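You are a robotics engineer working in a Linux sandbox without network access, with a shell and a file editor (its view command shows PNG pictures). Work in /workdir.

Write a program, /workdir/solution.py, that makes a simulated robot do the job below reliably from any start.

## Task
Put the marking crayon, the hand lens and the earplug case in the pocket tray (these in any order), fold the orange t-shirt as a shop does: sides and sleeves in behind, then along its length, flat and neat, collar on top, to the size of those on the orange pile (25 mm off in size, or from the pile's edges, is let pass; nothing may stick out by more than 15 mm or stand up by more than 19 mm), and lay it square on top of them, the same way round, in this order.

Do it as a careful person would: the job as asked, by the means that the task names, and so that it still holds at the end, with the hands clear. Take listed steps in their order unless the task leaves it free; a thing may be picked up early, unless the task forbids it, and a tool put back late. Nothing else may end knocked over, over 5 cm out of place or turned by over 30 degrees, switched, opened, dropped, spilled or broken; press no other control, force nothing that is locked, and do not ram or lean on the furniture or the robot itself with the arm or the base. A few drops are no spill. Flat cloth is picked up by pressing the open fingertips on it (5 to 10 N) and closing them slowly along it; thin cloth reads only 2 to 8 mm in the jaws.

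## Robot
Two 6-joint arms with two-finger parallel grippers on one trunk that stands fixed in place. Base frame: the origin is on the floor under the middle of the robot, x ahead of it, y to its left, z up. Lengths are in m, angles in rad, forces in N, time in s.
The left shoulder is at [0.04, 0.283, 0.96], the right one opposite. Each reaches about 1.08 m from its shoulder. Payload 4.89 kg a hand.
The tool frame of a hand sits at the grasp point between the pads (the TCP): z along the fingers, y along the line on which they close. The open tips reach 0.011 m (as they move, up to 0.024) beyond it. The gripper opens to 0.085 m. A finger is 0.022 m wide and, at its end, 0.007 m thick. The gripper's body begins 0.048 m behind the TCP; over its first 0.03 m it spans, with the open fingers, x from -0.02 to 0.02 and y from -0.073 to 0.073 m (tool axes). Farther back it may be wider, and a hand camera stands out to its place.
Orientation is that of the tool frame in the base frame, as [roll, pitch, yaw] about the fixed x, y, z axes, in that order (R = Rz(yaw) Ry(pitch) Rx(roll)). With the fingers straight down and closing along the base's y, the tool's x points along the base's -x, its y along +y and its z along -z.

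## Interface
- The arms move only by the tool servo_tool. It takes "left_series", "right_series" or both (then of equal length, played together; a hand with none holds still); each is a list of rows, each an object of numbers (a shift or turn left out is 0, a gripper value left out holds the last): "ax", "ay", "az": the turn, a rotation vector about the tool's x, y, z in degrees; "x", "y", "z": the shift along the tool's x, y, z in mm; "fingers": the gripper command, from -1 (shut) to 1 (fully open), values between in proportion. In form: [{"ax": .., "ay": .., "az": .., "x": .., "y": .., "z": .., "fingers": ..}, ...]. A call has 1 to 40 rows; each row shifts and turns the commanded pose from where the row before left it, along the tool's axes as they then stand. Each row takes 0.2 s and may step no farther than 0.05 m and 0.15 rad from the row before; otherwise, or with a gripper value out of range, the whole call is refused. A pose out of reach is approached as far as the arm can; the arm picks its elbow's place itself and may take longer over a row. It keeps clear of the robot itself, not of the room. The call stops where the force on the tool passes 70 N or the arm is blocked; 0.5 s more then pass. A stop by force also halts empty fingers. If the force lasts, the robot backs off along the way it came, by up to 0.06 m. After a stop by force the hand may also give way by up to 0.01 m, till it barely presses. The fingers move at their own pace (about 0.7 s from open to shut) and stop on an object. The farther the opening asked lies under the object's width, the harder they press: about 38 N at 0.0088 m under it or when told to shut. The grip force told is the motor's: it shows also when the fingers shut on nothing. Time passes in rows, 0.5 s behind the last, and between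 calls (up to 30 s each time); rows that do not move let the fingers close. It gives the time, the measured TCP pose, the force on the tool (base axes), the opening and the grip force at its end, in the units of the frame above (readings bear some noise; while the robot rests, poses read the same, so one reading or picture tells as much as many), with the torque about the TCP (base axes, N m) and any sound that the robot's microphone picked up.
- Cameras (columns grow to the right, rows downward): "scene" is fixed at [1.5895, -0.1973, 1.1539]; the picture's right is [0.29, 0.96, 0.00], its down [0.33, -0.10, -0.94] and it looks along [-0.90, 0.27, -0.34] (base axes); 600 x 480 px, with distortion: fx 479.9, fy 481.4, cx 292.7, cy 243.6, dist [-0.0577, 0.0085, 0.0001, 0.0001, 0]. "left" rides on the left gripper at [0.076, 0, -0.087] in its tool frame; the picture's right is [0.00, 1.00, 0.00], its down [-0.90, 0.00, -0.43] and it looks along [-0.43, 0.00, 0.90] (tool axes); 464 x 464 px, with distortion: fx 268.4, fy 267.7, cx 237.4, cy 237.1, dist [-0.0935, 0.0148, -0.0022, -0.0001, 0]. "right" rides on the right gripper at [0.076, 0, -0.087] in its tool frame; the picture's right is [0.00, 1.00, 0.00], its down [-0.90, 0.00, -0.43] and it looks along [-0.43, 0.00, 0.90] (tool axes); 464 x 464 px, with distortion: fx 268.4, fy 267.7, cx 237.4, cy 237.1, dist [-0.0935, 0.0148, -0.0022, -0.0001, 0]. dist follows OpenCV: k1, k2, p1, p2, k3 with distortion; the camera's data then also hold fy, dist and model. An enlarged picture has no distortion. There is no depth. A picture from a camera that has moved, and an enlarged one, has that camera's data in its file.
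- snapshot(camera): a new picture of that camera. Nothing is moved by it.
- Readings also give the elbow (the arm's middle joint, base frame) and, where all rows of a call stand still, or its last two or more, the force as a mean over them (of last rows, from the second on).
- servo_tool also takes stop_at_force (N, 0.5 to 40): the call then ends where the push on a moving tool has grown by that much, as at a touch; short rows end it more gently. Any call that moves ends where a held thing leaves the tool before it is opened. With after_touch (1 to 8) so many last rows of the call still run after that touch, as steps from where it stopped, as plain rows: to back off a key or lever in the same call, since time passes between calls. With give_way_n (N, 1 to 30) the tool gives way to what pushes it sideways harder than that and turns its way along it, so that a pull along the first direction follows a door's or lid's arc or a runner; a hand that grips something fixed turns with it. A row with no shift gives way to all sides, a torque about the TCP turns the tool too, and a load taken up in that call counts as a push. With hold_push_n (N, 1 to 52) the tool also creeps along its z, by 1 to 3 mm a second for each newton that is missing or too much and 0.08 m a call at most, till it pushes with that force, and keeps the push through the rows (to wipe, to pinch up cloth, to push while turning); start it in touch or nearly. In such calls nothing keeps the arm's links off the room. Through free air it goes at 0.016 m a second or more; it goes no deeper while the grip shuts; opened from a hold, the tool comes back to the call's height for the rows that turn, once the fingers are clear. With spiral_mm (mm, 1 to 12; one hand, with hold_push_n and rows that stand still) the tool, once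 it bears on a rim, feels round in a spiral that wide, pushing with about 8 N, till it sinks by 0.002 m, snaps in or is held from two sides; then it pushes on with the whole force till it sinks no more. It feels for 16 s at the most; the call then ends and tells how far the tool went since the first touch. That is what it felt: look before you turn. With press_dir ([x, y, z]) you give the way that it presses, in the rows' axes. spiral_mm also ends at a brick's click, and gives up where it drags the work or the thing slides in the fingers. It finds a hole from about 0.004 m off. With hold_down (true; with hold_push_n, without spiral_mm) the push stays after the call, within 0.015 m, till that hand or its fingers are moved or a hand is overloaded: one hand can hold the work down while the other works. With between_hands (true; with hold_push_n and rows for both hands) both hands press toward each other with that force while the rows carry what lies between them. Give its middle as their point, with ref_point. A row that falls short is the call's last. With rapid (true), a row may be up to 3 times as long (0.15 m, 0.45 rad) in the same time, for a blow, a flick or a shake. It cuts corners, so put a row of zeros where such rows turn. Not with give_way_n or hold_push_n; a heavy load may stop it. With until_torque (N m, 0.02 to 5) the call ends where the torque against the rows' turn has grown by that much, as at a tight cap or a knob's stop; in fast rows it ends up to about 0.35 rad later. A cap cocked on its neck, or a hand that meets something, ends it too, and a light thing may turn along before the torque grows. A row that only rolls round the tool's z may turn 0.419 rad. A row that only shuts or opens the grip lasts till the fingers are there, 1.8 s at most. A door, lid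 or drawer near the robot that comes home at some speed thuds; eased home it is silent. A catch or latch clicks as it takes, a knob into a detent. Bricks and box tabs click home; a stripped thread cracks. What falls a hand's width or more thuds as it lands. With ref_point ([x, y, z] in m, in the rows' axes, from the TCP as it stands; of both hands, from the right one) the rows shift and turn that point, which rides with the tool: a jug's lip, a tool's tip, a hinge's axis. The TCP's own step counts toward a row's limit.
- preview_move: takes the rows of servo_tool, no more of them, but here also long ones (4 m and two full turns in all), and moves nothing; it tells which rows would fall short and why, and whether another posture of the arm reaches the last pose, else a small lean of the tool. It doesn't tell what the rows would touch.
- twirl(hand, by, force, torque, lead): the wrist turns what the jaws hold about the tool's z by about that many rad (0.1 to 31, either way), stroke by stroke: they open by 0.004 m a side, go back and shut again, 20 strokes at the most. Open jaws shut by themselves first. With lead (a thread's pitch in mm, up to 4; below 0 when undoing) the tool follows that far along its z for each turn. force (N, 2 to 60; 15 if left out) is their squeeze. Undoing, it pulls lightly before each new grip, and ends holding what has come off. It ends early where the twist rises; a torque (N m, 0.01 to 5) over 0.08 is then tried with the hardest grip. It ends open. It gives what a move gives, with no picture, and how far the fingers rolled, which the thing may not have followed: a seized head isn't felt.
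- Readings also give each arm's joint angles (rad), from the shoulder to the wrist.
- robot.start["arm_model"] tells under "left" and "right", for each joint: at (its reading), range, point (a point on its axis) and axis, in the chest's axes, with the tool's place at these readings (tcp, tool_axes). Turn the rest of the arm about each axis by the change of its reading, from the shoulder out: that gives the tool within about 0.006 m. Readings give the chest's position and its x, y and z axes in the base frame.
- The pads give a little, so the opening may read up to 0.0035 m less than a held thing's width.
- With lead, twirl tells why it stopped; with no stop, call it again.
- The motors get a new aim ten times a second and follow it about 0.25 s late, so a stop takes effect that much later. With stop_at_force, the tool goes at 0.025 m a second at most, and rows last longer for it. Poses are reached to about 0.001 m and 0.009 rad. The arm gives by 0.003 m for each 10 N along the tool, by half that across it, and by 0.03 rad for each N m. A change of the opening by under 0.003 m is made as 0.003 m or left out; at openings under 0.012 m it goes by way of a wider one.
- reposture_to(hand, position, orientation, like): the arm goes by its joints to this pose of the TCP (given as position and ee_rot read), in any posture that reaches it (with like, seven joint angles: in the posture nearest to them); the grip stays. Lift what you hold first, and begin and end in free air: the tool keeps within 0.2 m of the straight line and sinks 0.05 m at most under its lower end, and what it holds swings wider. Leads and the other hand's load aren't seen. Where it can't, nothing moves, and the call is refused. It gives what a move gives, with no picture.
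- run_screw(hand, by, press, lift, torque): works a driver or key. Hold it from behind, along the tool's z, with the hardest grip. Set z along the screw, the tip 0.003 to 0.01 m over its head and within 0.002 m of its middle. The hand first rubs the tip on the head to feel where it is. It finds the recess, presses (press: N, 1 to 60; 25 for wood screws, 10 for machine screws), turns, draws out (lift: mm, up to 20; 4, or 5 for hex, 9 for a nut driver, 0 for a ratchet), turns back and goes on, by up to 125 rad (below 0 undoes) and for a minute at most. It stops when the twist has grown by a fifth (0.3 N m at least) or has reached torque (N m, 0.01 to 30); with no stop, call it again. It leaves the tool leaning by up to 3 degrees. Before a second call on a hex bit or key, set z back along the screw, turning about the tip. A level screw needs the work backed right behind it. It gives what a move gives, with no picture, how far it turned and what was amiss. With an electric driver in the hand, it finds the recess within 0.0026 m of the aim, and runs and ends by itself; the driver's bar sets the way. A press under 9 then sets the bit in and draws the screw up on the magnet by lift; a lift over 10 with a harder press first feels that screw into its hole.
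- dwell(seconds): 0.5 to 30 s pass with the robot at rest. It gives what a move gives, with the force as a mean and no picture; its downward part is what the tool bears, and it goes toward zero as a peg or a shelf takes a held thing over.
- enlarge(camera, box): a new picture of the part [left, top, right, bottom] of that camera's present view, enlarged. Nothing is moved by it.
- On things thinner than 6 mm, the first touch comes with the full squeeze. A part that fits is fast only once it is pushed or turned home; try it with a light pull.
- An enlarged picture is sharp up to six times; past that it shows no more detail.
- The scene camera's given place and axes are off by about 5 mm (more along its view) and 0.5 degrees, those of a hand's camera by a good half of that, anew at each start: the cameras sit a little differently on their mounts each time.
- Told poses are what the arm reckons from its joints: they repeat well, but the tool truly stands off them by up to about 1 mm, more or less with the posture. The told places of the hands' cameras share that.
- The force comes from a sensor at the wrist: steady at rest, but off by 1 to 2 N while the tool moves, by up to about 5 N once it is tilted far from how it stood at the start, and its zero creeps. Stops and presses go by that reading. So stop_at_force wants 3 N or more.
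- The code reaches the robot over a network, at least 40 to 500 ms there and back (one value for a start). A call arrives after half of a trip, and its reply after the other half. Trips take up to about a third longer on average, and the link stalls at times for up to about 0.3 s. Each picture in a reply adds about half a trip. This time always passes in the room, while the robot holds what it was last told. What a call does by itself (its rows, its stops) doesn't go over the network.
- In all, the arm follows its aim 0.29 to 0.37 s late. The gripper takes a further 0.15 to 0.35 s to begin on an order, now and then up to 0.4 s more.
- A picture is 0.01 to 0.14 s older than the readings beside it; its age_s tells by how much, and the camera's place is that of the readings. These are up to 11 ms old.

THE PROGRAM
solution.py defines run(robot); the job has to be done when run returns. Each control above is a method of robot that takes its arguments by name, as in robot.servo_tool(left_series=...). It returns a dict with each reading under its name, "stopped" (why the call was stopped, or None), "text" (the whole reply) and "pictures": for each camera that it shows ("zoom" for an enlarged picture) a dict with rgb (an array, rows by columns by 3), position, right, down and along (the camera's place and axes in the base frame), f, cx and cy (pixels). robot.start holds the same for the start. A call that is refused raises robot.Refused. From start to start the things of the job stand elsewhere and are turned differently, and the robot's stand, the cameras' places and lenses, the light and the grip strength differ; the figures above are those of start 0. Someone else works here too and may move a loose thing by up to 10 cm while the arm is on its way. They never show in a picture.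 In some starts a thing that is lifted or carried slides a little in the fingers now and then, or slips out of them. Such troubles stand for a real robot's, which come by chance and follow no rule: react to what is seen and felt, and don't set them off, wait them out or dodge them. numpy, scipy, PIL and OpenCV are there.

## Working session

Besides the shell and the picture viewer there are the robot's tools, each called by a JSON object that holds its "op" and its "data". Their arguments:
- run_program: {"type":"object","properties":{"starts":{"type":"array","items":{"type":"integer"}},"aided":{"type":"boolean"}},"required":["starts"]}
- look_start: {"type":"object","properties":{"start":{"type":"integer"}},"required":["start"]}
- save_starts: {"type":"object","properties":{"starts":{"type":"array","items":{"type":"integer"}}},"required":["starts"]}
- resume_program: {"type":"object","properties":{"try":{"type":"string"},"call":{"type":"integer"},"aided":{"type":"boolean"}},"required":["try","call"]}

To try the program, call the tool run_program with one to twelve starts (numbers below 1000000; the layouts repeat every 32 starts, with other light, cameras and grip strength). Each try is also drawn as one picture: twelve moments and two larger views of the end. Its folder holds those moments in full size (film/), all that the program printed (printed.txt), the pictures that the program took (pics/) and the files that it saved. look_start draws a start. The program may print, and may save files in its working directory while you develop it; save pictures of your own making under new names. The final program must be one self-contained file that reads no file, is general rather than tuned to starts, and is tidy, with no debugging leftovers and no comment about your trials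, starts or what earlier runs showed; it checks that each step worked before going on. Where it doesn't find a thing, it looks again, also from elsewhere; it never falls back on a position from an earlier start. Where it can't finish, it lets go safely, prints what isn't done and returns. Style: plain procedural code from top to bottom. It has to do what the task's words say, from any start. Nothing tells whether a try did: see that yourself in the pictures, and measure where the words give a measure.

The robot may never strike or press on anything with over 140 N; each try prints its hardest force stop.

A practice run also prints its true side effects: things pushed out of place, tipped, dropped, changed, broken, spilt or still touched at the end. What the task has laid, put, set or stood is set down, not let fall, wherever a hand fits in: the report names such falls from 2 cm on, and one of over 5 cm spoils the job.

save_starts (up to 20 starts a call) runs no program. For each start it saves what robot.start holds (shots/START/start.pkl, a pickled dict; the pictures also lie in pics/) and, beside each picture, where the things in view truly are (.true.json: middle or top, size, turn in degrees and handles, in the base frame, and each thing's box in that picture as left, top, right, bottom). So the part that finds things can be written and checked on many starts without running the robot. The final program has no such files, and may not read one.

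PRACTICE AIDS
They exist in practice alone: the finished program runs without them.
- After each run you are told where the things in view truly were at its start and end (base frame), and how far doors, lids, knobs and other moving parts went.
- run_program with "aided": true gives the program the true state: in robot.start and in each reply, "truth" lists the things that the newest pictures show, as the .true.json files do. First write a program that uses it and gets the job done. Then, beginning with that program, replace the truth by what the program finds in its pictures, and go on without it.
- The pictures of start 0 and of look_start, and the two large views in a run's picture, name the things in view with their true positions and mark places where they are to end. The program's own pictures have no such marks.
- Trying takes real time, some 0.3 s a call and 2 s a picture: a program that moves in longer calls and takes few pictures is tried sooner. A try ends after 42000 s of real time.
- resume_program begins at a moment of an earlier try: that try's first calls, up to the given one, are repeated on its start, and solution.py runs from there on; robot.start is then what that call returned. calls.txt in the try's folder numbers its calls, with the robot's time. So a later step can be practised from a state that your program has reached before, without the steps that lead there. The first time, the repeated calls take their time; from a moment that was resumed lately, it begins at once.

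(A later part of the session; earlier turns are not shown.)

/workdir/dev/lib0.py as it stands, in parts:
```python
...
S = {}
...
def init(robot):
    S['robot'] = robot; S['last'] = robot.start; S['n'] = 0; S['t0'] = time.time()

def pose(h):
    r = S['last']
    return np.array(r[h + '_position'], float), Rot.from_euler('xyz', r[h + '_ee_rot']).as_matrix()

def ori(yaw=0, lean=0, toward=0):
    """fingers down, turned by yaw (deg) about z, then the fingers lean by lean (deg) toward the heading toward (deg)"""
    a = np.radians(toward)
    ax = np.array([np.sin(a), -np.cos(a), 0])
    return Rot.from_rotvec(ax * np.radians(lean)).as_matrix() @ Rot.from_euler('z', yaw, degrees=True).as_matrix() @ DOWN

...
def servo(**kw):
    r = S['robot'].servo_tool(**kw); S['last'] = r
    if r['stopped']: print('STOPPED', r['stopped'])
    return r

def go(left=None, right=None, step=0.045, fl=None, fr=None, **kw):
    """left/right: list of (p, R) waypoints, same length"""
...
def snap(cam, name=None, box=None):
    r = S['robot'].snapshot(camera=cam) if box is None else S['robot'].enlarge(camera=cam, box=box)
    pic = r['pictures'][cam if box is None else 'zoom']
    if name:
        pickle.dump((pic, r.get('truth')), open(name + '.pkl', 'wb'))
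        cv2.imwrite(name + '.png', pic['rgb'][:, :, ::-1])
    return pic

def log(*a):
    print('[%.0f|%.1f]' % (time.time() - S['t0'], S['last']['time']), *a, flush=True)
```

{"op": "run_program", "data": {"starts": [0], "aided": true}}

```text
start 0: the program ran to its end; ended at 12 s after 13 calls; force stops 0; side effects: none; picture: runs/004_start0/film.png
truly, at the start (base frame, m): marking crayon middle [0.669, -0.332, 0.748], turned -85.0 degrees; pocket tray top [0.783, 0.384, 0.744], turned -75.0 degrees; hand lens middle [0.999, -0.247, 0.749], turned -101.0 degrees; earplug case middle [0.82, -0.288, 0.75], turned -13.0 degrees; orange t-shirt middle [0.755, 0.019, 0.758], its own corners (two of the hem, then the upper outer ends) [[0.799, 0.279, 0.742], [0.816, 0.214, 0.742], [0.855, 0.137, 0.773], [0.681, 0.019, 0.768]], the middle of its top edge [0.793, -0.131, 0.755], 28% lying open; pocket tray middle [0.783, 0.384, 0.755], turned -75.0 degrees
truly, at the end (base frame, m): marking crayon middle [0.669, -0.332, 0.748], turned -85.0 degrees; pocket tray top [0.783, 0.384, 0.744], turned -75.0 degrees; hand lens middle [0.999, -0.247, 0.749], turned -101.0 degrees; earplug case middle [0.82, -0.288, 0.75], turned -13.0 degrees; orange t-shirt middle [0.755, 0.019, 0.758], its own corners (two of the hem, then the upper outer ends) [[0.799, 0.279, 0.742], [0.816, 0.214, 0.742], [0.855, 0.137, 0.773], [0.681, 0.019, 0.768]], the middle of its top edge [0.793, -0.131, 0.755], 28% lying open; folded orange t-shirt middle [0.849, -0.543, 0.769], turned -82.0 degrees; folded orange t-shirt middle [0.852, -0.531, 0.749], turned -85.0 degrees; pocket tray middle [0.783, 0.384, 0.755], turned -75.0 degrees
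_ee_rot: [3.14, 0.0, 3.141]
right_wrist_force: [-1.1, 0.0, -0.1]
right_torque: [0.01, -0.12, -0.01]
right_finger_gap: 0.0851
right_grip_force: 0.1
right_joint angles: [-0.363, 0.253, 0.0, 1.005, 1.258, 1.569, -0.363]
right_elbow: [0.1621, -0.4509, 1.3711]
left joints allow a turn about the tool's z of: [3.142, -2.793]
right joints allow a turn about the tool's z of: [3.316, -2.618]
chest position: [-0.0001, 0.0001, 0.9602]
chest axes: [[1.0, 0.0, 0.0], [0.0, 1.0, 0.0], [0.0, 0.0, 1.0]] dict_keys([]) dict_keys(['stopped', 'text', 'time', 'left_position', 'left_ee_rot', 'left_wrist_force', 'left_torque', 'left_finger_gap', 'left_grip_force', 'left_joint angles', 'left_elbow', 'right_position', 'right_ee_rot', 'right_wrist_force', 'right_torque', 'right_finger_gap', 'right_grip_force', 'right_joint angles', 'right_elbow', "left joints allow a turn about the tool's z of", "right joints allow a turn about the tool's z of", 'chest position', 'chest axes', 'truth', 'pictures'])
[12|2.4] snap
[15|2.4] zoom
[29|5.4] b
left hand would fall short: row 1 (row 1: joint 3 at its end (1 is at the shoulder); short by 0.54 m and 0.0 rad; no clear posture reaches the last pose from here)
[{'name': 'marking crayon', 'centre': [0.669, -0.332, 0.748], 'size': [0.019, 0.09, 0.016], 'yaw': -85.0, 'tilt': 0, 'foot_top_z': [0.74, 0.756]}, {'name': 'pocket tray', 'top': [0.783, 0.384, 0.744], 'size': [0.134, 0.214], 'yaw': -75.0}, {'name': 'hand lens', 'centre': [0.999, -0.247, 0.749], 'size': [0.025, 0.055, 0.018], 'yaw': -101.0, 'tilt': 0, 'foot_top_z': [0.74, 0.758]}, {'name': 'earplug case', 'centre': [0.82, -0.288, 0.75], 'size': [0.055, 0.038, 0.02], 'yaw': -13.0, 'tilt': 0, 'foot_top_z': [0.74, 0.76]}, {'name': 'orange t-shirt', 'centre': [0.755, 0.019, 0.758], 'corners': [[0.72, -0.233, 0.764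], [0.778, -0.234, 0.769], [0.825, 0.267, 0.75], [0.644, 0.268, 0.75]], 'top_z': 0.807, 'own_corners': [[0.799, 0.279, 0.742], [0.816, 0.214, 0.742], [0.855, 0.137, 0.773], [0.681, 0.019, 0.768]], 'lies_open': 0.28, 'neck': [0.793, -0.131, 0.755]}, {'name': 'folded orange t-shirt', 'centre': [0.849, -0.543, 0.769], 'size': [0.286, 0.372, 0.02], 'yaw': -82.0, 'tilt': 0, 'foot_top_z': [0.76, 0.779]}, {'name': 'folded orange t-shirt', 'centre': [0.852, -0.531, 0.749], 'size': [0.286, 0.372, 0.02], 'yaw': -85.0, 'tilt': 0, 'foot_top_z': [0.736, 0.762]}, {'name': 'pocket tray', 'centre': [0.783, 0.384, 0.755], 'size': [0.14, 0.22, 0.03], 'yaw': -75.0, 'tilt': 0, 'foot_top_z': [0.74, 0.77]}]
```

```bash
cd /workdir; ls -laR runs/004_start0 | head -70; cat runs/004_start0/printed.txt | head -40 | cut -c1-400; cat runs/004_start0/calls.txt | cut -c1-200
```

```text
runs/004_start0:
total 8152
drwxr-xr-x 4 agent agent   4096 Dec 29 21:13 .
drwxr-xr-x 4 agent agent   4096 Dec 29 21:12 ..
-rw-r--r-- 1 agent agent 647440 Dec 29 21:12 a_left.pkl
-rw-r--r-- 1 agent agent 236832 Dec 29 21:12 a_left.png
-rw-r--r-- 1 agent agent 647332 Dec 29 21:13 a_left_z.pkl
-rw-r--r-- 1 agent agent 239933 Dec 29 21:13 a_left_z.png
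-rw-r--r-- 1 agent agent 647440 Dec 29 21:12 a_right.pkl
-rw-r--r-- 1 agent agent 285230 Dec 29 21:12 a_right.png
-rw-r--r-- 1 agent agent 647332 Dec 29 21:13 a_right_z.pkl
-rw-r--r-- 1 agent agent 281305 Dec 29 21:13 a_right_z.png
-rw-r--r-- 1 agent agent 647440 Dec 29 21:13 b_left.pkl
-rw-r--r-- 1 agent agent 271509 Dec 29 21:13 b_left.png
-rw-r--r-- 1 agent agent 647440 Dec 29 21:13 b_right.pkl
-rw-r--r-- 1 agent agent 305487 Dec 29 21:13 b_right.png
-rw-r--r-- 1 agent agent 647727 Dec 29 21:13 c_left_z.pkl
-rw-r--r-- 1 agent agent 260195 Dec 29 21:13 c_left_z.png
-rw-r--r-- 1 agent agent 647727 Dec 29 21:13 c_right_z.pkl
-rw-r--r-- 1 agent agent 286449 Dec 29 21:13 c_right_z.png
-rw-r--r-- 1 agent agent    237 Jan  1  1970 calls.txt
drwxr-xr-x 2 agent agent   4096 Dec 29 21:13 film
-rw-r--r-- 1 agent agent 927171 Jan  1  1970 film.png
drwxr-xr-x 2 agent agent   4096 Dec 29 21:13 pics
-rw-r--r-- 1 agent agent   2951 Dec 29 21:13 printed.txt
-rw-r--r-- 1 agent agent   4035 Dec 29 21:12 solution.py

runs/004_start0/film:
total 2872
drwxr-xr-x 2 agent agent   4096 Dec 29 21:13 .
drwxr-xr-x 4 agent agent   4096 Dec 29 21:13 ..
-rw-r--r-- 1 agent agent 248417 Jan  1  1970 00_0s.png
-rw-r--r-- 1 agent agent 248417 Jan  1  1970 01_0s.png
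-rw-r--r-- 1 agent agent 237927 Jan  1  1970 02_5s.png
-rw-r--r-- 1 agent agent 237927 Jan  1  1970 03_5s.png
-rw-r--r-- 1 agent agent 237927 Jan  1  1970 04_5s.png
-rw-r--r-- 1 agent agent 237927 Jan  1  1970 05_5s.png
-rw-r--r-- 1 agent agent 240083 Jan  1  1970 06_12s.png
-rw-r--r-- 1 agent agent 240083 Jan  1  1970 07_12s.png
-rw-r--r-- 1 agent agent 240083 Jan  1  1970 08_12s.png
-rw-r--r-- 1 agent agent 240083 Jan  1  1970 09_12s.png
-rw-r--r-- 1 agent agent 249175 Jan  1  1970 10_12s.png
-rw-r--r-- 1 agent agent 249175 Jan  1  1970 11_12s.png

runs/004_start0/pics:
total 3108
drwxr-xr-x 2 agent agent   4096 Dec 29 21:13 .
drwxr-xr-x 4 agent agent   4096 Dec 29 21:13 ..
-rw-r--r-- 1 agent agent    270 Jan  1  1970 000_left.json
-rw-r--r-- 1 agent agent 242140 Jan  1  1970 000_left.png
-rw-r--r-- 1 agent agent    276 Jan  1  1970 000_right.json
-rw-r--r-- 1 agent agent 293334 Jan  1  1970 000_right.png
-rw-r--r-- 1 agent agent    275 Jan  1  1970 000_scene.json
-rw-r--r-- 1 agent agent 384685 Jan  1  1970 000_scene.png
-rw-r--r-- 1 agent agent    275 Jan  1  1970 002_left.json
-rw-r--r-- 1 agent agent 238852 Jan  1  1970 002_left.png
-rw-r--r-- 1 agent agent    276 Jan  1  1970 003_right.json
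-rw-r--r-- 1 agent agent 292018 Jan  1  1970 003_right.png
-rw-r--r-- 1 agent agent    194 Jan  1  1970 004_zoom.json
-rw-r--r-- 1 agent agent 247351 Jan  1  1970 004_zoom.png
-rw-r--r-- 1 agent agent    187 Jan  1  1970 005_zoom.json
-rw-r--r-- 1 agent agent 285980 Jan  1  1970 005_zoom.png
-rw-r--r-- 1 agent agent    273 Jan  1  1970 008_left.json
-rw-r--r-- 1 agent agent 265148 Jan  1  1970 008_left.png
-rw-r--r-- 1 agent agent    277 Jan  1  1970 009_right.json
-rw-r--r-- 1 agent agent 303944 Jan  1  1970 009_right.png
-rw-r--r-- 1 agent agent    191 Jan  1  1970 013_zoom.json
-rw-r--r-- 1 agent agent 260946 Jan  1  1970 013_zoom.png
-rw-r--r-- 1 agent agent    196 Jan  1  1970 014_zoom.json
-rw-r--r-- 1 agent agent 292186 Jan  1  1970 014_zoom.png
/workdir/runs/004_start0 ['.link', 'solution.py', 'printed.txt', 'pics'] ['Refused', 'start']
[9|2.4] time: 2.4
left_position: [0.6199, 0.15, 1.2496]
left_ee_rot: [-3.142, 0.002, 3.142]
left_wrist_force: [0.3, 0.3, -0.3]
left_torque: [-0.04, 0.04, -0.01]
left_finger_gap: 0.0851
left_grip_force: 0.1
left_joint angles: [0.232, 0.326, 0.0, 0.909, 1.236, 1.571, 0.232]
left_elbow: [0.1909, 0.3821, 1.3629]
right_position: [0.6494, -0.4996, 1.2498]
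right_ee_rot: [3.14, 0.0, 3.141]
right_wrist_force: [-1.1, 0.0, -0.1]
right_torque: [0.01, -0.12, -0.01]
right_finger_gap: 0.0851
right_grip_force: 0.1
right_joint angles: [-0.363, 0.253, 0.0, 1.005, 1.258, 1.569, -0.363]
right_elbow: [0.1621, -0.4509, 1.3711]
left joints allow a turn about the tool's z of: [3.142, -2.793]
right joints allow a turn about the tool's z of: [3.316, -2.618]
chest position: [-0.0001, 0.0001, 0.9602]
chest axes: [[1.0, 0.0, 0.0], [0.0, 1.0, 0.0], [0.0, 0.0, 1.0]] dict_keys([]) dict_keys(['stopped', 'text', 'time', 'left_position', 'left_ee_rot', 'left_wrist_force', 'left_torque', 'left_finger_gap', 'left_grip_force', 'left_joint angles', 'left_elbow', 'right_position', 'right_ee_rot', 'right_wrist_force', 'right_torque', 'right_finger_gap', 'right_grip_force', 'right_joint angles', 'right_elbo
[12|2.4] snap
[15|2.4] zoom
[29|5.4] b
left hand would fall short: row 1 (row 1: joint 3 at its end (1 is at the shoulder); short by 0.54 m and 0.0 rad; no clear posture reaches the last pose from here)
[{'name': 'marking crayon', 'centre': [0.669, -0.332, 0.748], 'size': [0.019, 0.09, 0.016], 'yaw': -85.0, 'tilt': 0, 'foot_top_z': [0.74, 0.756]}, {'name': 'pocket tray', 'top': [0.783, 0.384, 0.744], 'size': [0.134, 0.214], 'yaw': -75.0}, {'name': 'hand lens', 'centre': [0.999, -0.247, 0.749], 'size': [0.025, 0.055, 0.018], 'yaw': -101.0, 'tilt': 0, 'foot_top_z': [0.74, 0.758]}, {'name': 'earplug
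1 2.4 s servo_tool
2 2.5 s snapshot
3 2.5 s snapshot
4 2.7 s enlarge
5 2.8 s enlarge
6 5.4 s servo_tool
7 5.5 s snapshot
8 5.6 s snapshot
9 7.8 s servo_tool
10 12.0 s servo_tool
11 12.0 s enlarge
12 12.1 s enlarge
13 12.2 s preview_move
```

View /workdir/runs/004_start0/film.png

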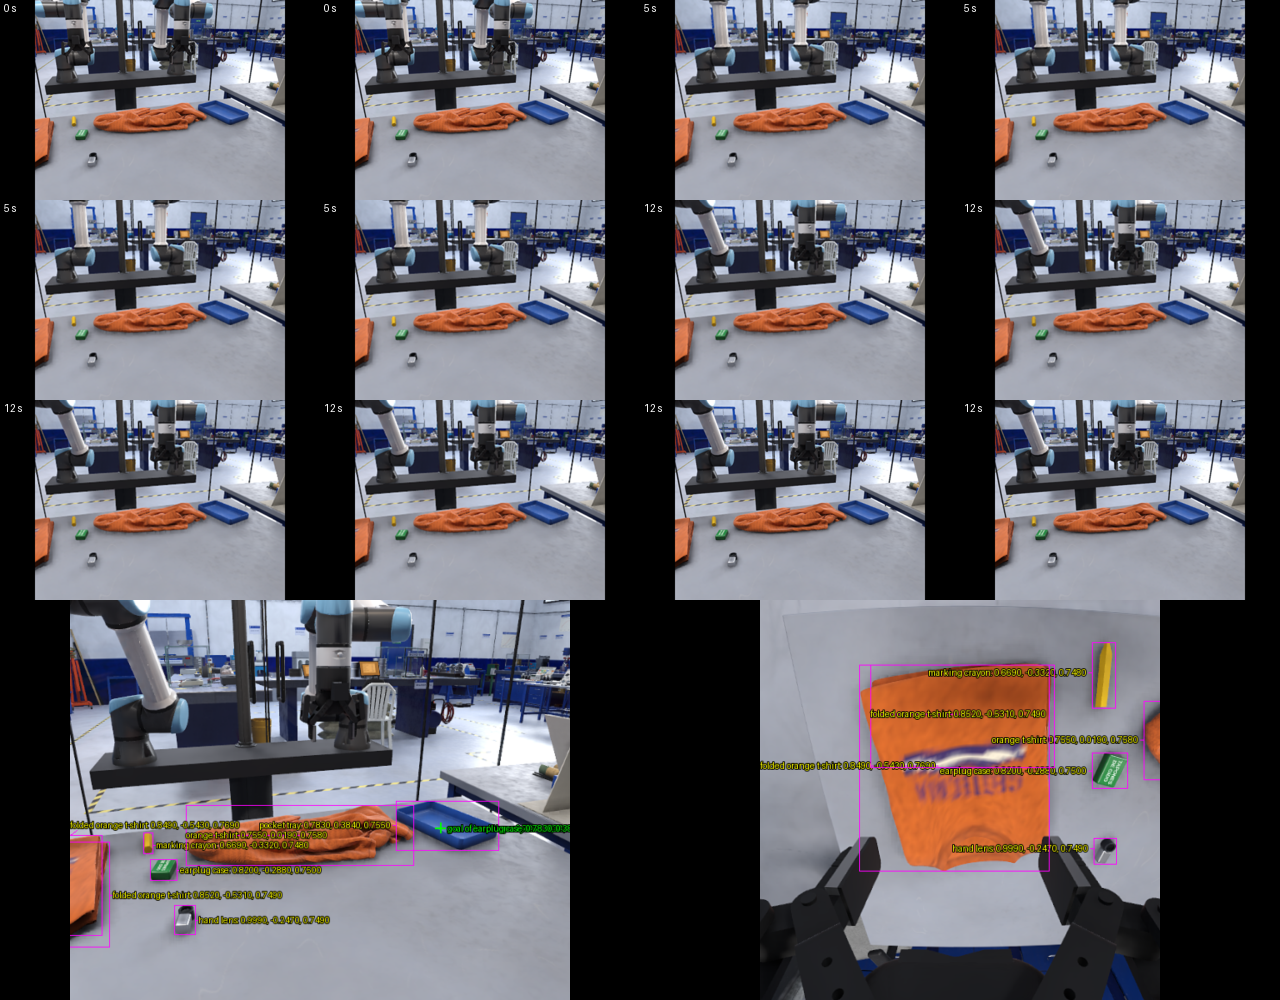

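```bash
cd /workdir; cat > dev/m.py <<'E'
import sys, cv2, numpy as np
# usage: m.py out cols height files...
out, cols, H = sys.argv[1], int(sys.argv[2]), int(sys.argv[3])
ims=[]
for f in sys.argv[4:]:
    im=cv2.imread(f); s=H/im.shape[0]
    im=cv2.resize(im,None,fx=s,fy=s,interpolation=cv2.INTER_AREA if s<1 else cv2.INTER_CUBIC)
    p=f.split('/'); lab=(p[1]+' ' if len(p)>2 else '')+p[-1][:-4]
    cv2.putText(im,lab,(3,14),0,0.45,(0,0,0),3); cv2.putText(im,lab,(3,14),0,0.45,(0,255,255),1); ims.append(im)
rows=[np.hstack([i[:H] if i.shape[0]>=H else cv2.copyMakeBorder(i,0,H-i.shape[0],0,0,0) for i in ims[k:k+cols]]) for k in range(0,len(ims),cols)]
W=max(r.shape[1] for r in rows)
cv2.imwrite(out,np.vstack([cv2.copyMakeBorder(r,0,0,0,W-r.shape[1],0) for r in rows]))
E
r=runs/004_start0; python3 dev/m.py tmp/m.png 4 464 $r/a_left.png $r/a_right.png $r/b_left.png $r/b_right.png $r/a_left_z.png $r/a_right_z.png $r/c_left_z.png $r/c_right_z.png; cat $r/pics/004_zoom.json $r/pics/013_zoom.json
```

```text
{"position": [0.5432, 0.1506, 1.3374], "right": [0.0008, 1.0, 0.0008], "down": [0.9029, -0.001, 0.4299], "along": [0.4299, 0.0003, -0.9029], "f": 386.5, "cx": 276.6, "cy": 322.0, "age_s": 0.036}{"position": [0.6439, 0.101, 1.0682], "right": [-0.0019, 1.0, 0.003], "down": [0.9037, 0.0005, 0.428], "along": [0.428, 0.0035, -0.9037], "f": 241.0, "cx": 237.9, "cy": 247.0, "age_s": 0.028}
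```

View /workdir/tmp/m.png

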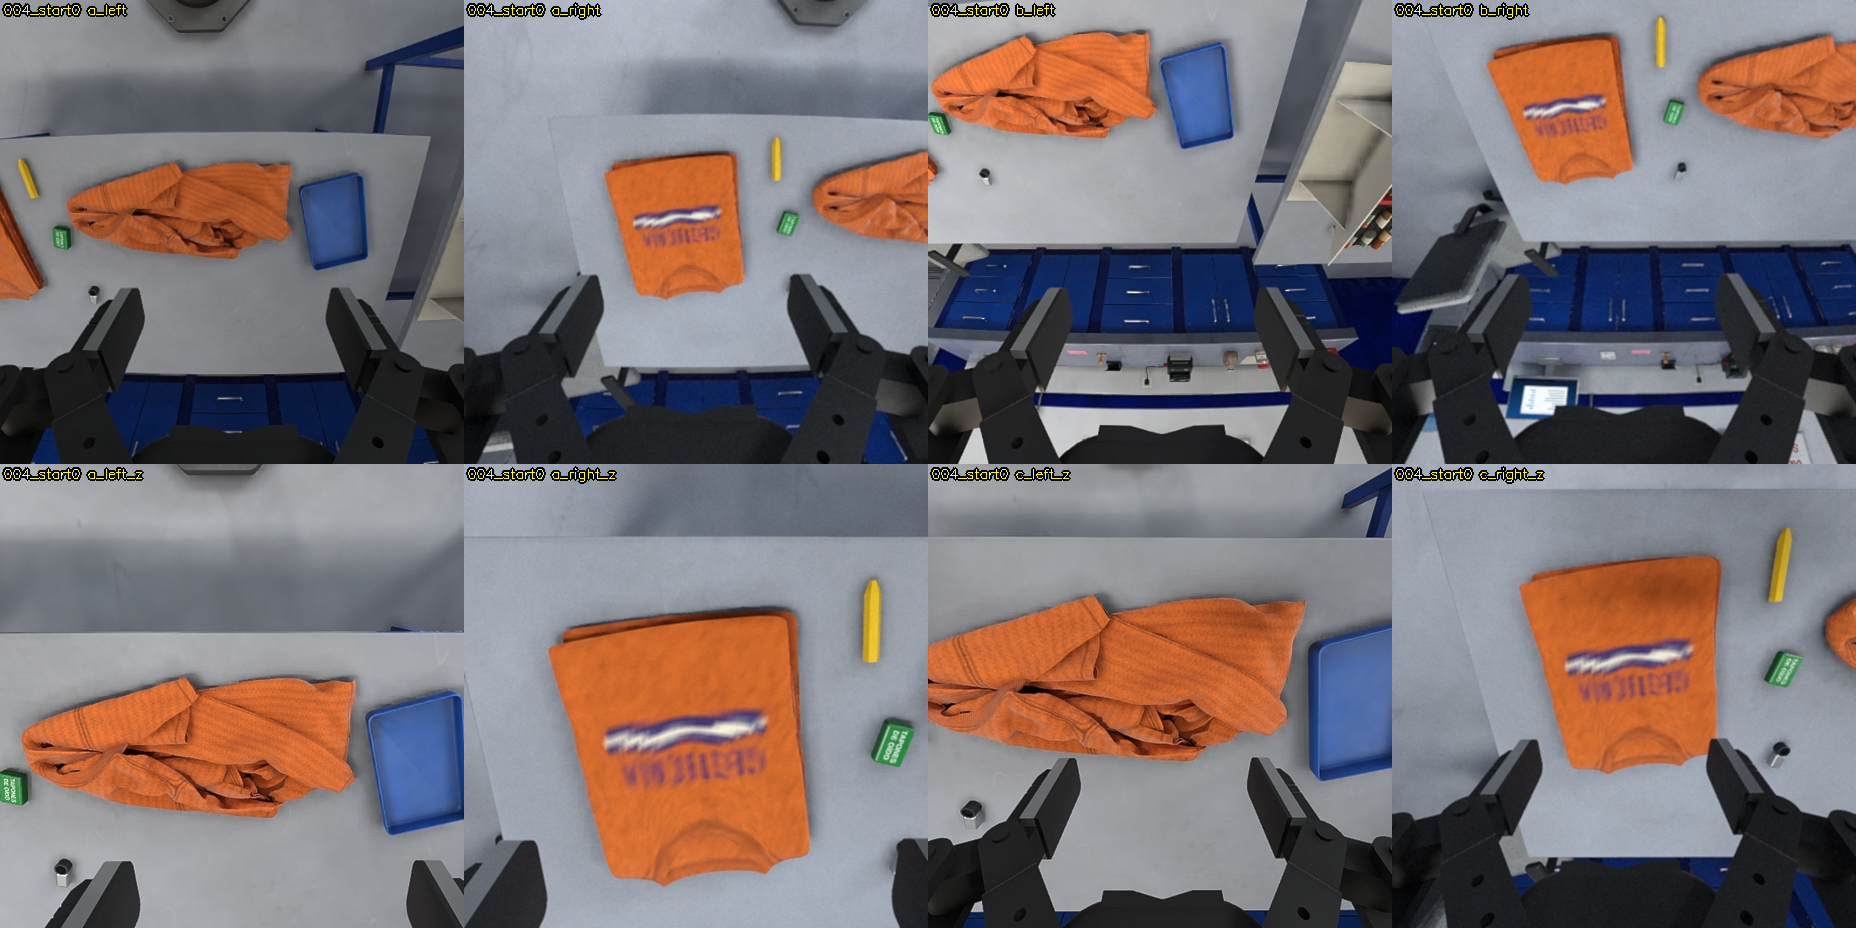

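```bash
cd /workdir; cat >> dev/lib0.py <<'E'

def project(pic, P):
    d = np.asarray(P, float) - pic['position']
    z = d @ np.array(pic['along']); z = np.where(z > 1e-3, z, np.nan)
    x = d @ np.array(pic['right']) / z; y = d @ np.array(pic['down']) / z
    if pic.get('dist') is not None:
        k1, k2, p1, p2, k3 = pic['dist']; r2 = x * x + y * y
        g = np.where(r2 < 2.2, 1 + k1 * r2 + k2 * r2 ** 2 + k3 * r2 ** 3, np.nan)
        x, y = x * g + 2 * p1 * x * y + p2 * (r2 + 2 * x * x), y * g + p1 * (r2 + 2 * y * y) + 2 * p2 * x * y
    return np.stack([pic['cx'] + pic['f'] * x, pic['cy'] + pic.get('fy', pic['f']) * y], -1)

def ray(pic, uv):
    uv = np.asarray(uv, float).reshape(-1, 1, 2)
    K = np.array([[pic['f'], 0, pic['cx']], [0, pic.get('fy', pic['f']), pic['cy']], [0, 0, 1]])
    n = cv2.undistortPoints(uv, K, np.array(pic['dist'], float) if pic.get('dist') is not None else None).reshape(-1, 2)
    return n[:, :1] * pic['right'] + n[:, 1:] * pic['down'] + pic['along']

def on_plane(pic, uv, z):
    d = ray(pic, uv)
    return pic['position'] + d * ((z - pic['position'][2]) / d[:, 2])[:, None]

def ortho(pic, z, x0, x1, y0, y1, res):
    """rows: x grows downward; columns: y grows to the right"""
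    X, Y = np.meshgrid(np.arange(x0, x1, res), np.arange(y0, y1, res), indexing='ij')
    uv = np.nan_to_num(project(pic, np.stack([X, Y, np.full_like(X, z)], -1)), nan=-99).astype(np.float32)
    return cv2.remap(pic['rgb'], uv[..., 0], uv[..., 1], cv2.INTER_LINEAR)
E
cat > dev/view.py <<'E'
import sys; sys.path.insert(0,'/workdir/dev')
from lib0 import *
def grid(im,x0,y0,res,step=0.1):
    im=im[:,:,::-1].copy()
    for x in np.arange(np.ceil(x0/step)*step,x0+im.shape[0]*res,step):
        r=int(round((x-x0)/res)); cv2.line(im,(0,r),(8,r),(0,255,0),1); cv2.putText(im,'%.2f'%x,(10,r+4),0,0.4,(0,255,0),1)
        for y in np.arange(np.ceil(y0/step)*step,y0+im.shape[1]*res,step):
            cv2.drawMarker(im,(int(round((y-y0)/res)),r),(0,255,0),cv2.MARKER_CROSS,5,1)
    for y in np.arange(np.ceil(y0/step)*step,y0+im.shape[1]*res,step):
        c=int(round((y-y0)/res)); cv2.putText(im,'%.2f'%y,(c-15,12),0,0.4,(0,255,0),1)
    return im
def mark(im,truth,x0,y0,res):
    for t in truth or []:
        if t['name']=='orange t-shirt':
            for k,p in enumerate(t['own_corners']+[t['neck']]):
                c=(int((p[1]-y0)/res),int((p[0]-x0)/res)); cv2.circle(im,c,4,(255,255,0),1); cv2.putText(im,'0123N'[k],(c[0]+5,c[1]),0,0.5,(255,255,0),1)
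def top(f,z=0.745,box=(0.5,1.3,-0.8,0.7),res=0.0015):
    pic,truth=pickle.load(open(f,'rb'))
    im=grid(ortho(pic,z,*box,res),box[0],box[2],res); mark(im,truth,box[0],box[2],res)
    return im
E
python3 - <<'E'
import sys; sys.path.insert(0,'/workdir/dev')
from view import *
r='runs/004_start0/'
a=top(r+'b_left.pkl',0.74,(0.5,1.55,-0.3,0.8),0.002); b=top(r+'b_right.pkl',0.74,(0.5,1.55,-0.95,0.1),0.002)
c=top(r+'a_left_z.pkl',0.765,(0.6,0.93,-0.3,0.34),0.0006)
t=np.hstack([b,a]); W=max(t.shape[1],c.shape[1])
cv2.imwrite('tmp/m.png',np.vstack([cv2.copyMakeBorder(i,0,0,0,W-i.shape[1],0) for i in (t,c)]))
E
```

```text
(no output)
```

View /workdir/tmp/m.png

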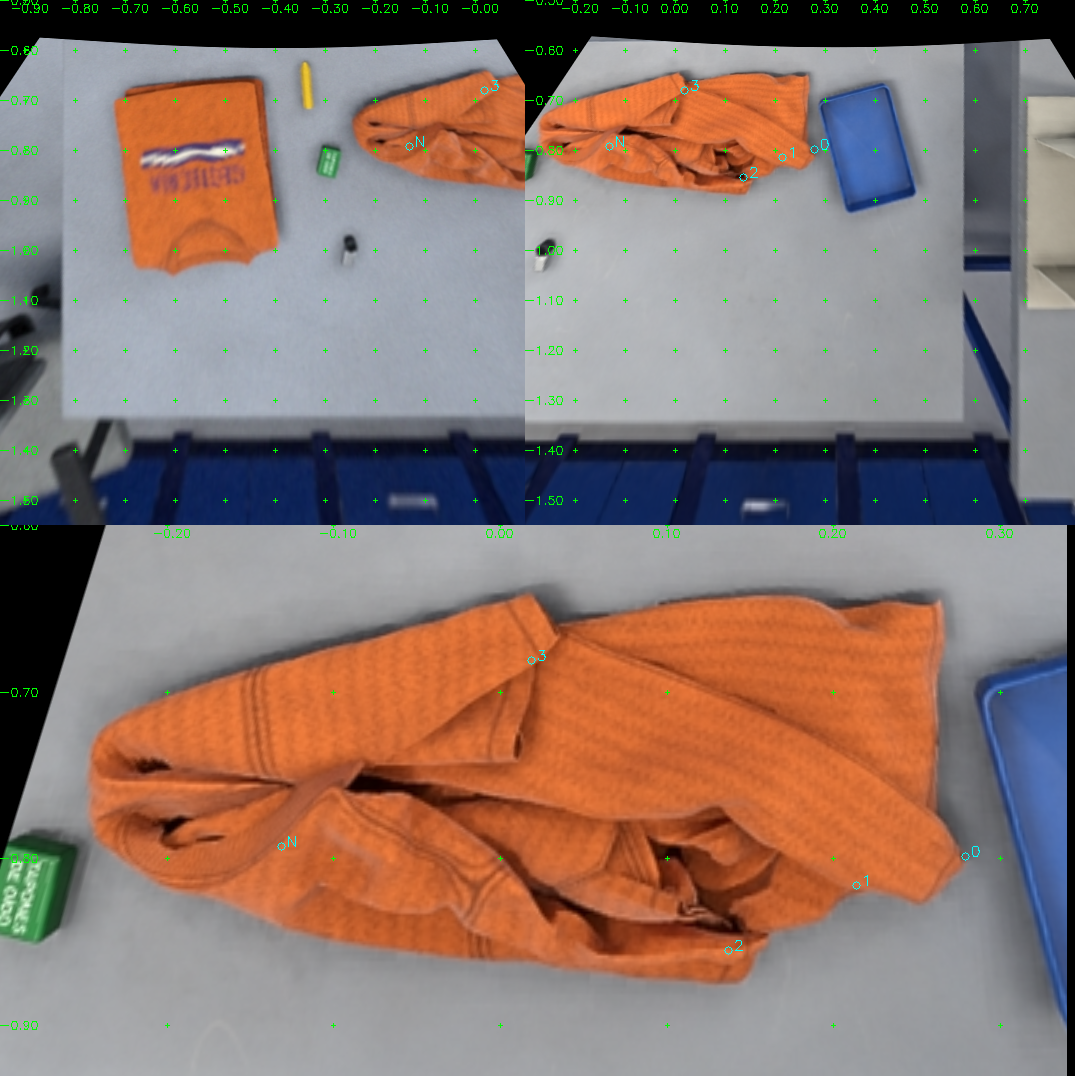

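```bash
cd /workdir; cat >> dev/lib0.py <<'E'

def fing(gap):
    return float(np.clip(gap / 0.085 * 2 - 1, -1, 1))

def st(h):
    r = S['last']
    return '%s p=%s F=%s gap=%.4f grip=%.0f' % (h, np.round(r[h + '_position'], 4), r[h + '_wrist_force'], r[h + '_finger_gap'], r[h + '_grip_force'])

def look_box(cam, P, half):
    pic = S['robot'].start['pictures'][cam] if 'cams' not in S else S['cams'][cam]
    if cam != 'scene':
        p, R = pose(cam)
        pic = dict(pic, position=p + R @ [0.076, 0, -0.087], right=R @ [0, 1, 0], down=R @ [-0.903, 0, -0.43], along=R @ [-0.43, 0, 0.903])
    u, v = project(pic, np.array(P, float))
    H, W = pic['rgb'].shape[:2]
    u = np.clip(u, half, W - half); v = np.clip(v, half, H - half)
    return [int(u - half), int(v - half), int(u + half), int(v + half)]

def shirt(r=None):
    for t in (r or S['last']).get('truth') or []:
        if t['name'] == 'orange t-shirt':
            return {k: t[k] for k in ('own_corners', 'neck', 'lies_open', 'top_z')}
E
cat dev/lib0.py > solution.py; cat >> solution.py <<'E'

def pinch(h, xy, R, gap=0.04, z0=0.80):
    go(**{h: ((xy[0], xy[1], z0 + 0.03), R)}, **{'f' + h[0]: fing(gap)})
    go(**{h: ((xy[0], xy[1], z0), R)})
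    r = go(**{h: ((xy[0], xy[1], 0.745), R)}, stop_at_force=4)
    log('touch', st(h))
    servo(**{h + '_series': [dict(fingers=f) for f in [fing(gap)] * 2 + list(np.linspace(fing(gap), -1, 8)) + [-1] * 3]}, hold_push_n=7)
    log('shut', st(h), S['last']['text'][:300])

def run(robot):
    init(robot)
    go(left=((0.80, 0.02, 0.95), ori()), right=((0.62, -0.42, 1.0), ori()))
    snap('left', 'z1', look_box('left', (0.80, 0.0, 0.77), 100))
    snap('left', 'z2', look_box('left', (0.76, -0.16, 0.77), 100))
    go(left=((0.80, 0.12, 0.95), ori()), right=((0.74, -0.2, 0.95), ori()))
    snap('right', 'z3', look_box('right', (0.75, -0.17, 0.77), 100))
    snap('left', 'z4', look_box('left', (0.78, 0.17, 0.77), 110))
    pinch('right', (0.735, -0.145), ori(90))
    snap('right', 'g1')
    go(right=((0.72, -0.2, 0.85), None))
    log(st('right'))
    snap('right', 'g1b'); snap('scene', 's0')
    pinch('left', (0.82, -0.01), ori(-60), z0=0.82)
    snap('left', 'g2')
    go(left=((0.8, 0.08, 0.95), None), right=((0.72, -0.2, 0.95), None))
    snap('scene', 's1'); log(st('left'), st('right'), shirt())
    go(left=((0.7, 0.18, 1.25), None), right=((0.7, -0.18, 1.25), None))
    snap('scene', 's2'); log(st('left'), st('right'), shirt())
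    go(left=((0.6, 0.2, 1.5), ori(-90, 45, 0)), right=((0.6, -0.2, 1.5), ori(90, 45, 0)))
    snap('scene', 's3'); log(st('left'), st('right'), shirt())
E
```

```text
(no output)
```

{"op": "run_program", "data": {"starts": [0], "aided": true}}

```text
start 0: the program ran to its end; ended at 42 s after 25 calls; force stops 0; side effects: wj tee is still touched; picture: runs/005_start0/film.png
truly, at the start (base frame, m): marking crayon middle [0.669, -0.332, 0.748], turned -85.0 degrees; pocket tray top [0.783, 0.384, 0.744], turned -75.0 degrees; hand lens middle [0.999, -0.247, 0.749], turned -101.0 degrees; earplug case middle [0.82, -0.288, 0.75], turned -13.0 degrees; orange t-shirt middle [0.755, 0.019, 0.758], its own corners (two of the hem, then the upper outer ends) [[0.799, 0.279, 0.742], [0.816, 0.214, 0.742], [0.855, 0.137, 0.773], [0.681, 0.019, 0.768]], the middle of its top edge [0.793, -0.131, 0.755], 28% lying open; pocket tray middle [0.783, 0.384, 0.755], turned -75.0 degrees
truly, at the end (base frame, m): marking crayon middle [0.669, -0.332, 0.748], turned -85.0 degrees; pocket tray top [0.783, 0.384, 0.744], turned -75.0 degrees; hand lens middle [0.999, -0.247, 0.749], turned -101.0 degrees; earplug case middle [0.819, -0.291, 0.75], turned -9.0 degrees; orange t-shirt middle [0.634, -0.189, 1.268], its own corners (two of the hem, then the upper outer ends) [[0.638, -0.187, 1.043], [0.58, -0.21, 0.944], [0.692, -0.225, 1.062], [0.632, -0.105, 1.369]], the middle of its top edge [0.656, -0.198, 1.435], 7% lying open
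STOPPED stopped in row 2 (right hand): the force on the tool changed by as much as was asked; the commanded pose now lies on the row's line, as far along as the tool got
[125|12.2] touch right p=[ 0.7356 -0.1441  0.776 ] F=[-0.6, -0.5, 2.7] gap=0.0409 grip=0
[324|17.1] shut right p=[ 0.7357 -0.1441  0.7772] F=[0.6, -0.2, 6.6] gap=0.0081 grip=35 time: 17.1
left_position: [0.7996, 0.119, 0.9492]
left_ee_rot: [-3.142, 0.0, 3.142]
left_wrist_force: [0.4, 0.1, -0.4]
left_mean force: [0.3, 0.1, -0.39]
left_torque: [-0.03, 0.06, 0.0]
left_finger_gap: 0.0851
left_grip_force: 0.1
left_joint angles: [0.218, 0.787, 0.0, 0.96, 1.747, 1.571, 0.218]
lef
[386|18.5] right p=[ 0.7188 -0.2007  0.8462] F=[-0.2, 0.0, -0.4] gap=0.0076 grip=34
STOPPED stopped in row 2 (left hand): the force on the tool changed by as much as was asked; the commanded pose now lies on the row's line, as far along as the tool got
[671|25.9] touch left p=[ 0.8208 -0.0104  0.7693] F=[0.4, 0.4, 3.0] gap=0.0409 grip=0
[1117|35.4] shut left p=[ 0.8205 -0.0108  0.7705] F=[1.0, -0.1, 7.0] gap=0.0081 grip=10 time: 35.4
left_position: [0.8205, -0.0108, 0.7705]
left_ee_rot: [3.138, 0.002, 2.1]
left_wrist_force: [1.0, -0.1, 7.0]
left_mean force: [0.43, -0.26, 6.83]
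left_torque: [-0.01, 0.12, 0.02]
left_finger_gap: 0.0081
left_grip_force: 9.6
left_joint angles: [0.361, 1.159, 0.0, 0.719, 1.88, 1.573, -0.681
[1198|37.2] left p=[0.8003 0.0804 0.9454] F=[-0.2, -2.4, -1.1] gap=0.0067 grip=5 right p=[ 0.7198 -0.1992  0.95  ] F=[0.4, 2.5, -1.1] gap=0.0076 grip=34 {'own_corners': [[0.734, 0.208, 0.742], [0.784, 0.179, 0.742], [0.833, 0.145, 0.849], [0.691, -0.074, 0.84]], 'neck': [0.729, -0.153, 0.912], 'lies_open': 0.22, 'top_z': 0.951}
STOPPED stopped in row 7 (left hand): the held thing left the tool; the commanded pose is now the measured one
[1281|39.5] left p=[0.725  0.1554 1.1754] F=[0.2, -0.1, -1.0] gap=0.0000 grip=27 right p=[ 0.7053 -0.1848  1.1759] F=[0.1, -0.9, -1.2] gap=0.0076 grip=33 {'own_corners': [[0.74, -0.215, 0.746], [0.787, -0.245, 0.743], [0.778, -0.312, 0.753], [0.707, -0.082, 1.047]], 'neck': [0.732, -0.185, 1.089], 'lies_open': 0.09, 'top_z': 1.172}
[1358|41.9] left p=[0.5997 0.2003 1.4997] F=[0.4, -0.4, -2.5] gap=0.0000 grip=28 right p=[ 0.6003 -0.2001  1.4997] F=[-1.6, -0.2, 0.0] gap=0.0073 grip=32 {'own_corners': [[0.643, -0.183, 1.043], [0.59, -0.206, 0.943], [0.695, -0.221, 1.062], [0.632, -0.101, 1.37]], 'neck': [0.658, -0.198, 1.435], 'lies_open': 0.07, 'top_z': 1.498}
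```

```bash
cd /workdir; r=runs/005_start0; cat $r/calls.txt | tr '\n' ';'; python3 dev/m.py tmp/m.png 4 464 $r/z1.png $r/z2.png $r/z3.png $r/z4.png $r/g1.png $r/g1b.png $r/g2.png;  python3 dev/m.py tmp/m2.png 2 480 $r/s0.png $r/s1.png $r/s2.png $r/s3.png
```

```text
1 2.0 s servo_tool;2 2.0 s enlarge;3 2.2 s enlarge;4 5.0 s servo_tool;5 5.1 s enlarge;6 5.2 s enlarge;7 8.4 s servo_tool;8 10.2 s servo_tool;9 12.2 s servo_tool;10 17.1 s servo_tool;11 17.1 s snapshot;12 18.5 s servo_tool;13 18.5 s snapshot;14 18.7 s snapshot;15 21.9 s servo_tool;16 22.8 s servo_tool;17 25.9 s servo_tool;18 35.4 s servo_tool;19 35.5 s snapshot;20 37.2 s servo_tool;21 37.3 s snapshot;22 39.5 s servo_tool;23 39.5 s snapshot;24 41.9 s servo_tool;25 41.9 s snapshot;
```

View /workdir/tmp/m.png

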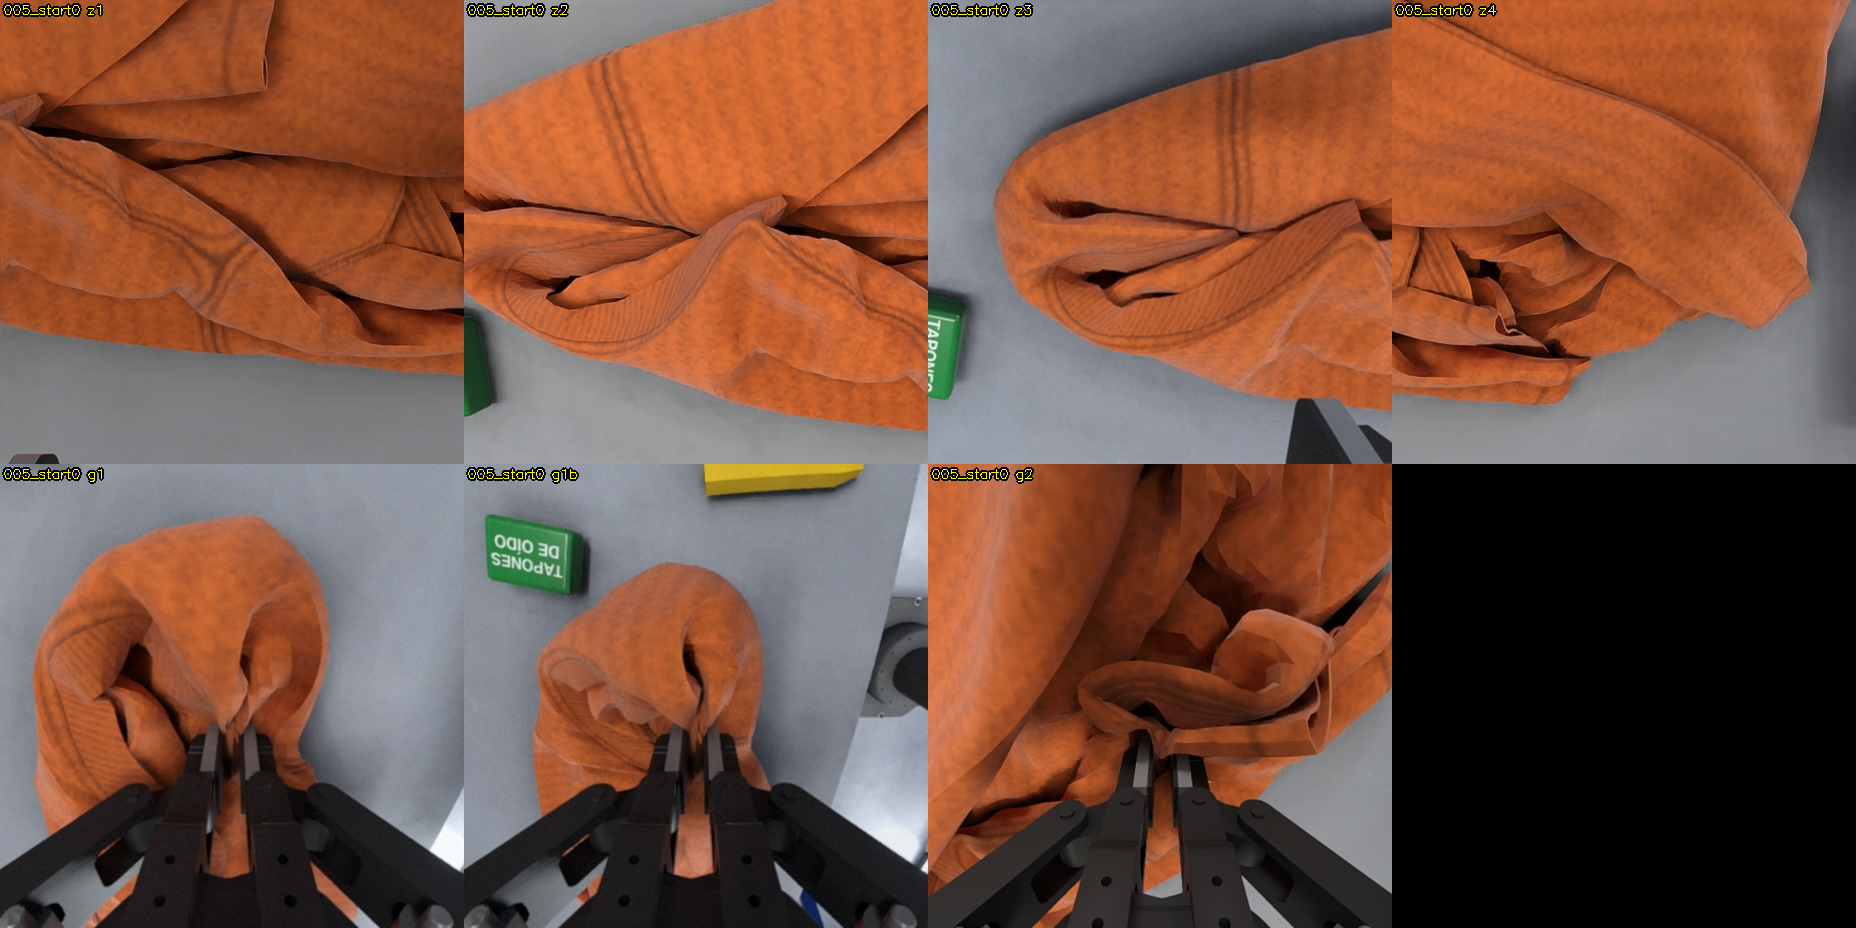

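View /workdir/tmp/m2.png

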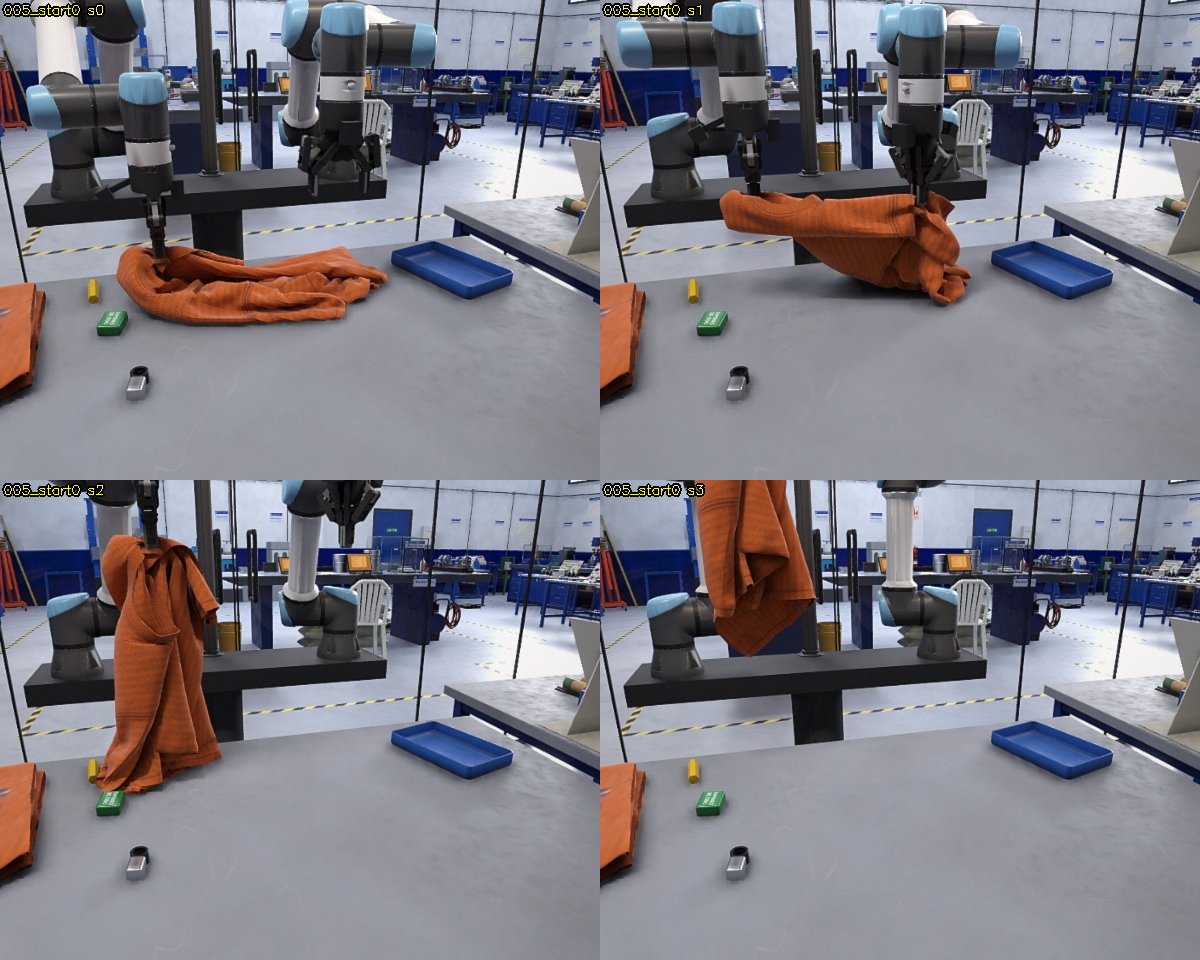

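```bash
cd /workdir; python3 - <<'E'
import sys; sys.path.insert(0,'/workdir/dev')
from view import *
r='runs/005_start0/'
L=lambda n: pickle.load(open(r+n+'.pkl','rb'))[0]
def tri(obs):
    A=np.zeros((3,3)); b=np.zeros(3)
    for p,uv in obs:
        d=ray(p,uv)[0]; d/=np.linalg.norm(d); M=np.eye(3)-np.outer(d,d); A+=M; b+=M@p['position']
    return np.linalg.solve(A,b).round(3)
z1,z2,z3,z4=[L('z%d'%i) for i in (1,2,3,4)]
print('seam near',tri([(z2,(148,55)),(z3,(305,72))]))
print('seam far',tri([(z2,(216,228)),(z3,(308,228))]))
print('collar tip',tri([(z2,(319,196)),(z3,(425,200))]))
print('collar seam',tri([(z2,(296,228)),(z3,(432,232))]))
print('hole',tri([(z2,(84,297)),(z3,(158,279))]))
for z in (0.76,0.78): print(z,'SP2',on_plane(z1,(222,270),z).round(3),'HC',on_plane(z4,(400,305),z-0.015).round(3))
ims=[grid(ortho(p,0.775,0.64,0.9,y0,y0+0.26,0.0004),0.64,y0,0.0004,0.02) for p,y0 in ((z3,-0.26),(z1,-0.11),(z4,0.06))]
cv2.imwrite('tmp/m.png',np.hstack([i[:650] for i in ims]))
E
```

```text
seam near [ 0.682 -0.142  0.766]
seam far [ 0.751 -0.132  0.763]
collar tip [ 0.737 -0.08   0.765]
collar seam [ 0.747 -0.084  0.786]
hole [ 0.78  -0.204  0.764]
0.76 SP2 [[ 0.819 -0.008  0.76 ]] HC [[0.822 0.28  0.745]]
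0.78 SP2 [[ 0.812 -0.006  0.78 ]] HC [[0.815 0.269 0.765]]
```

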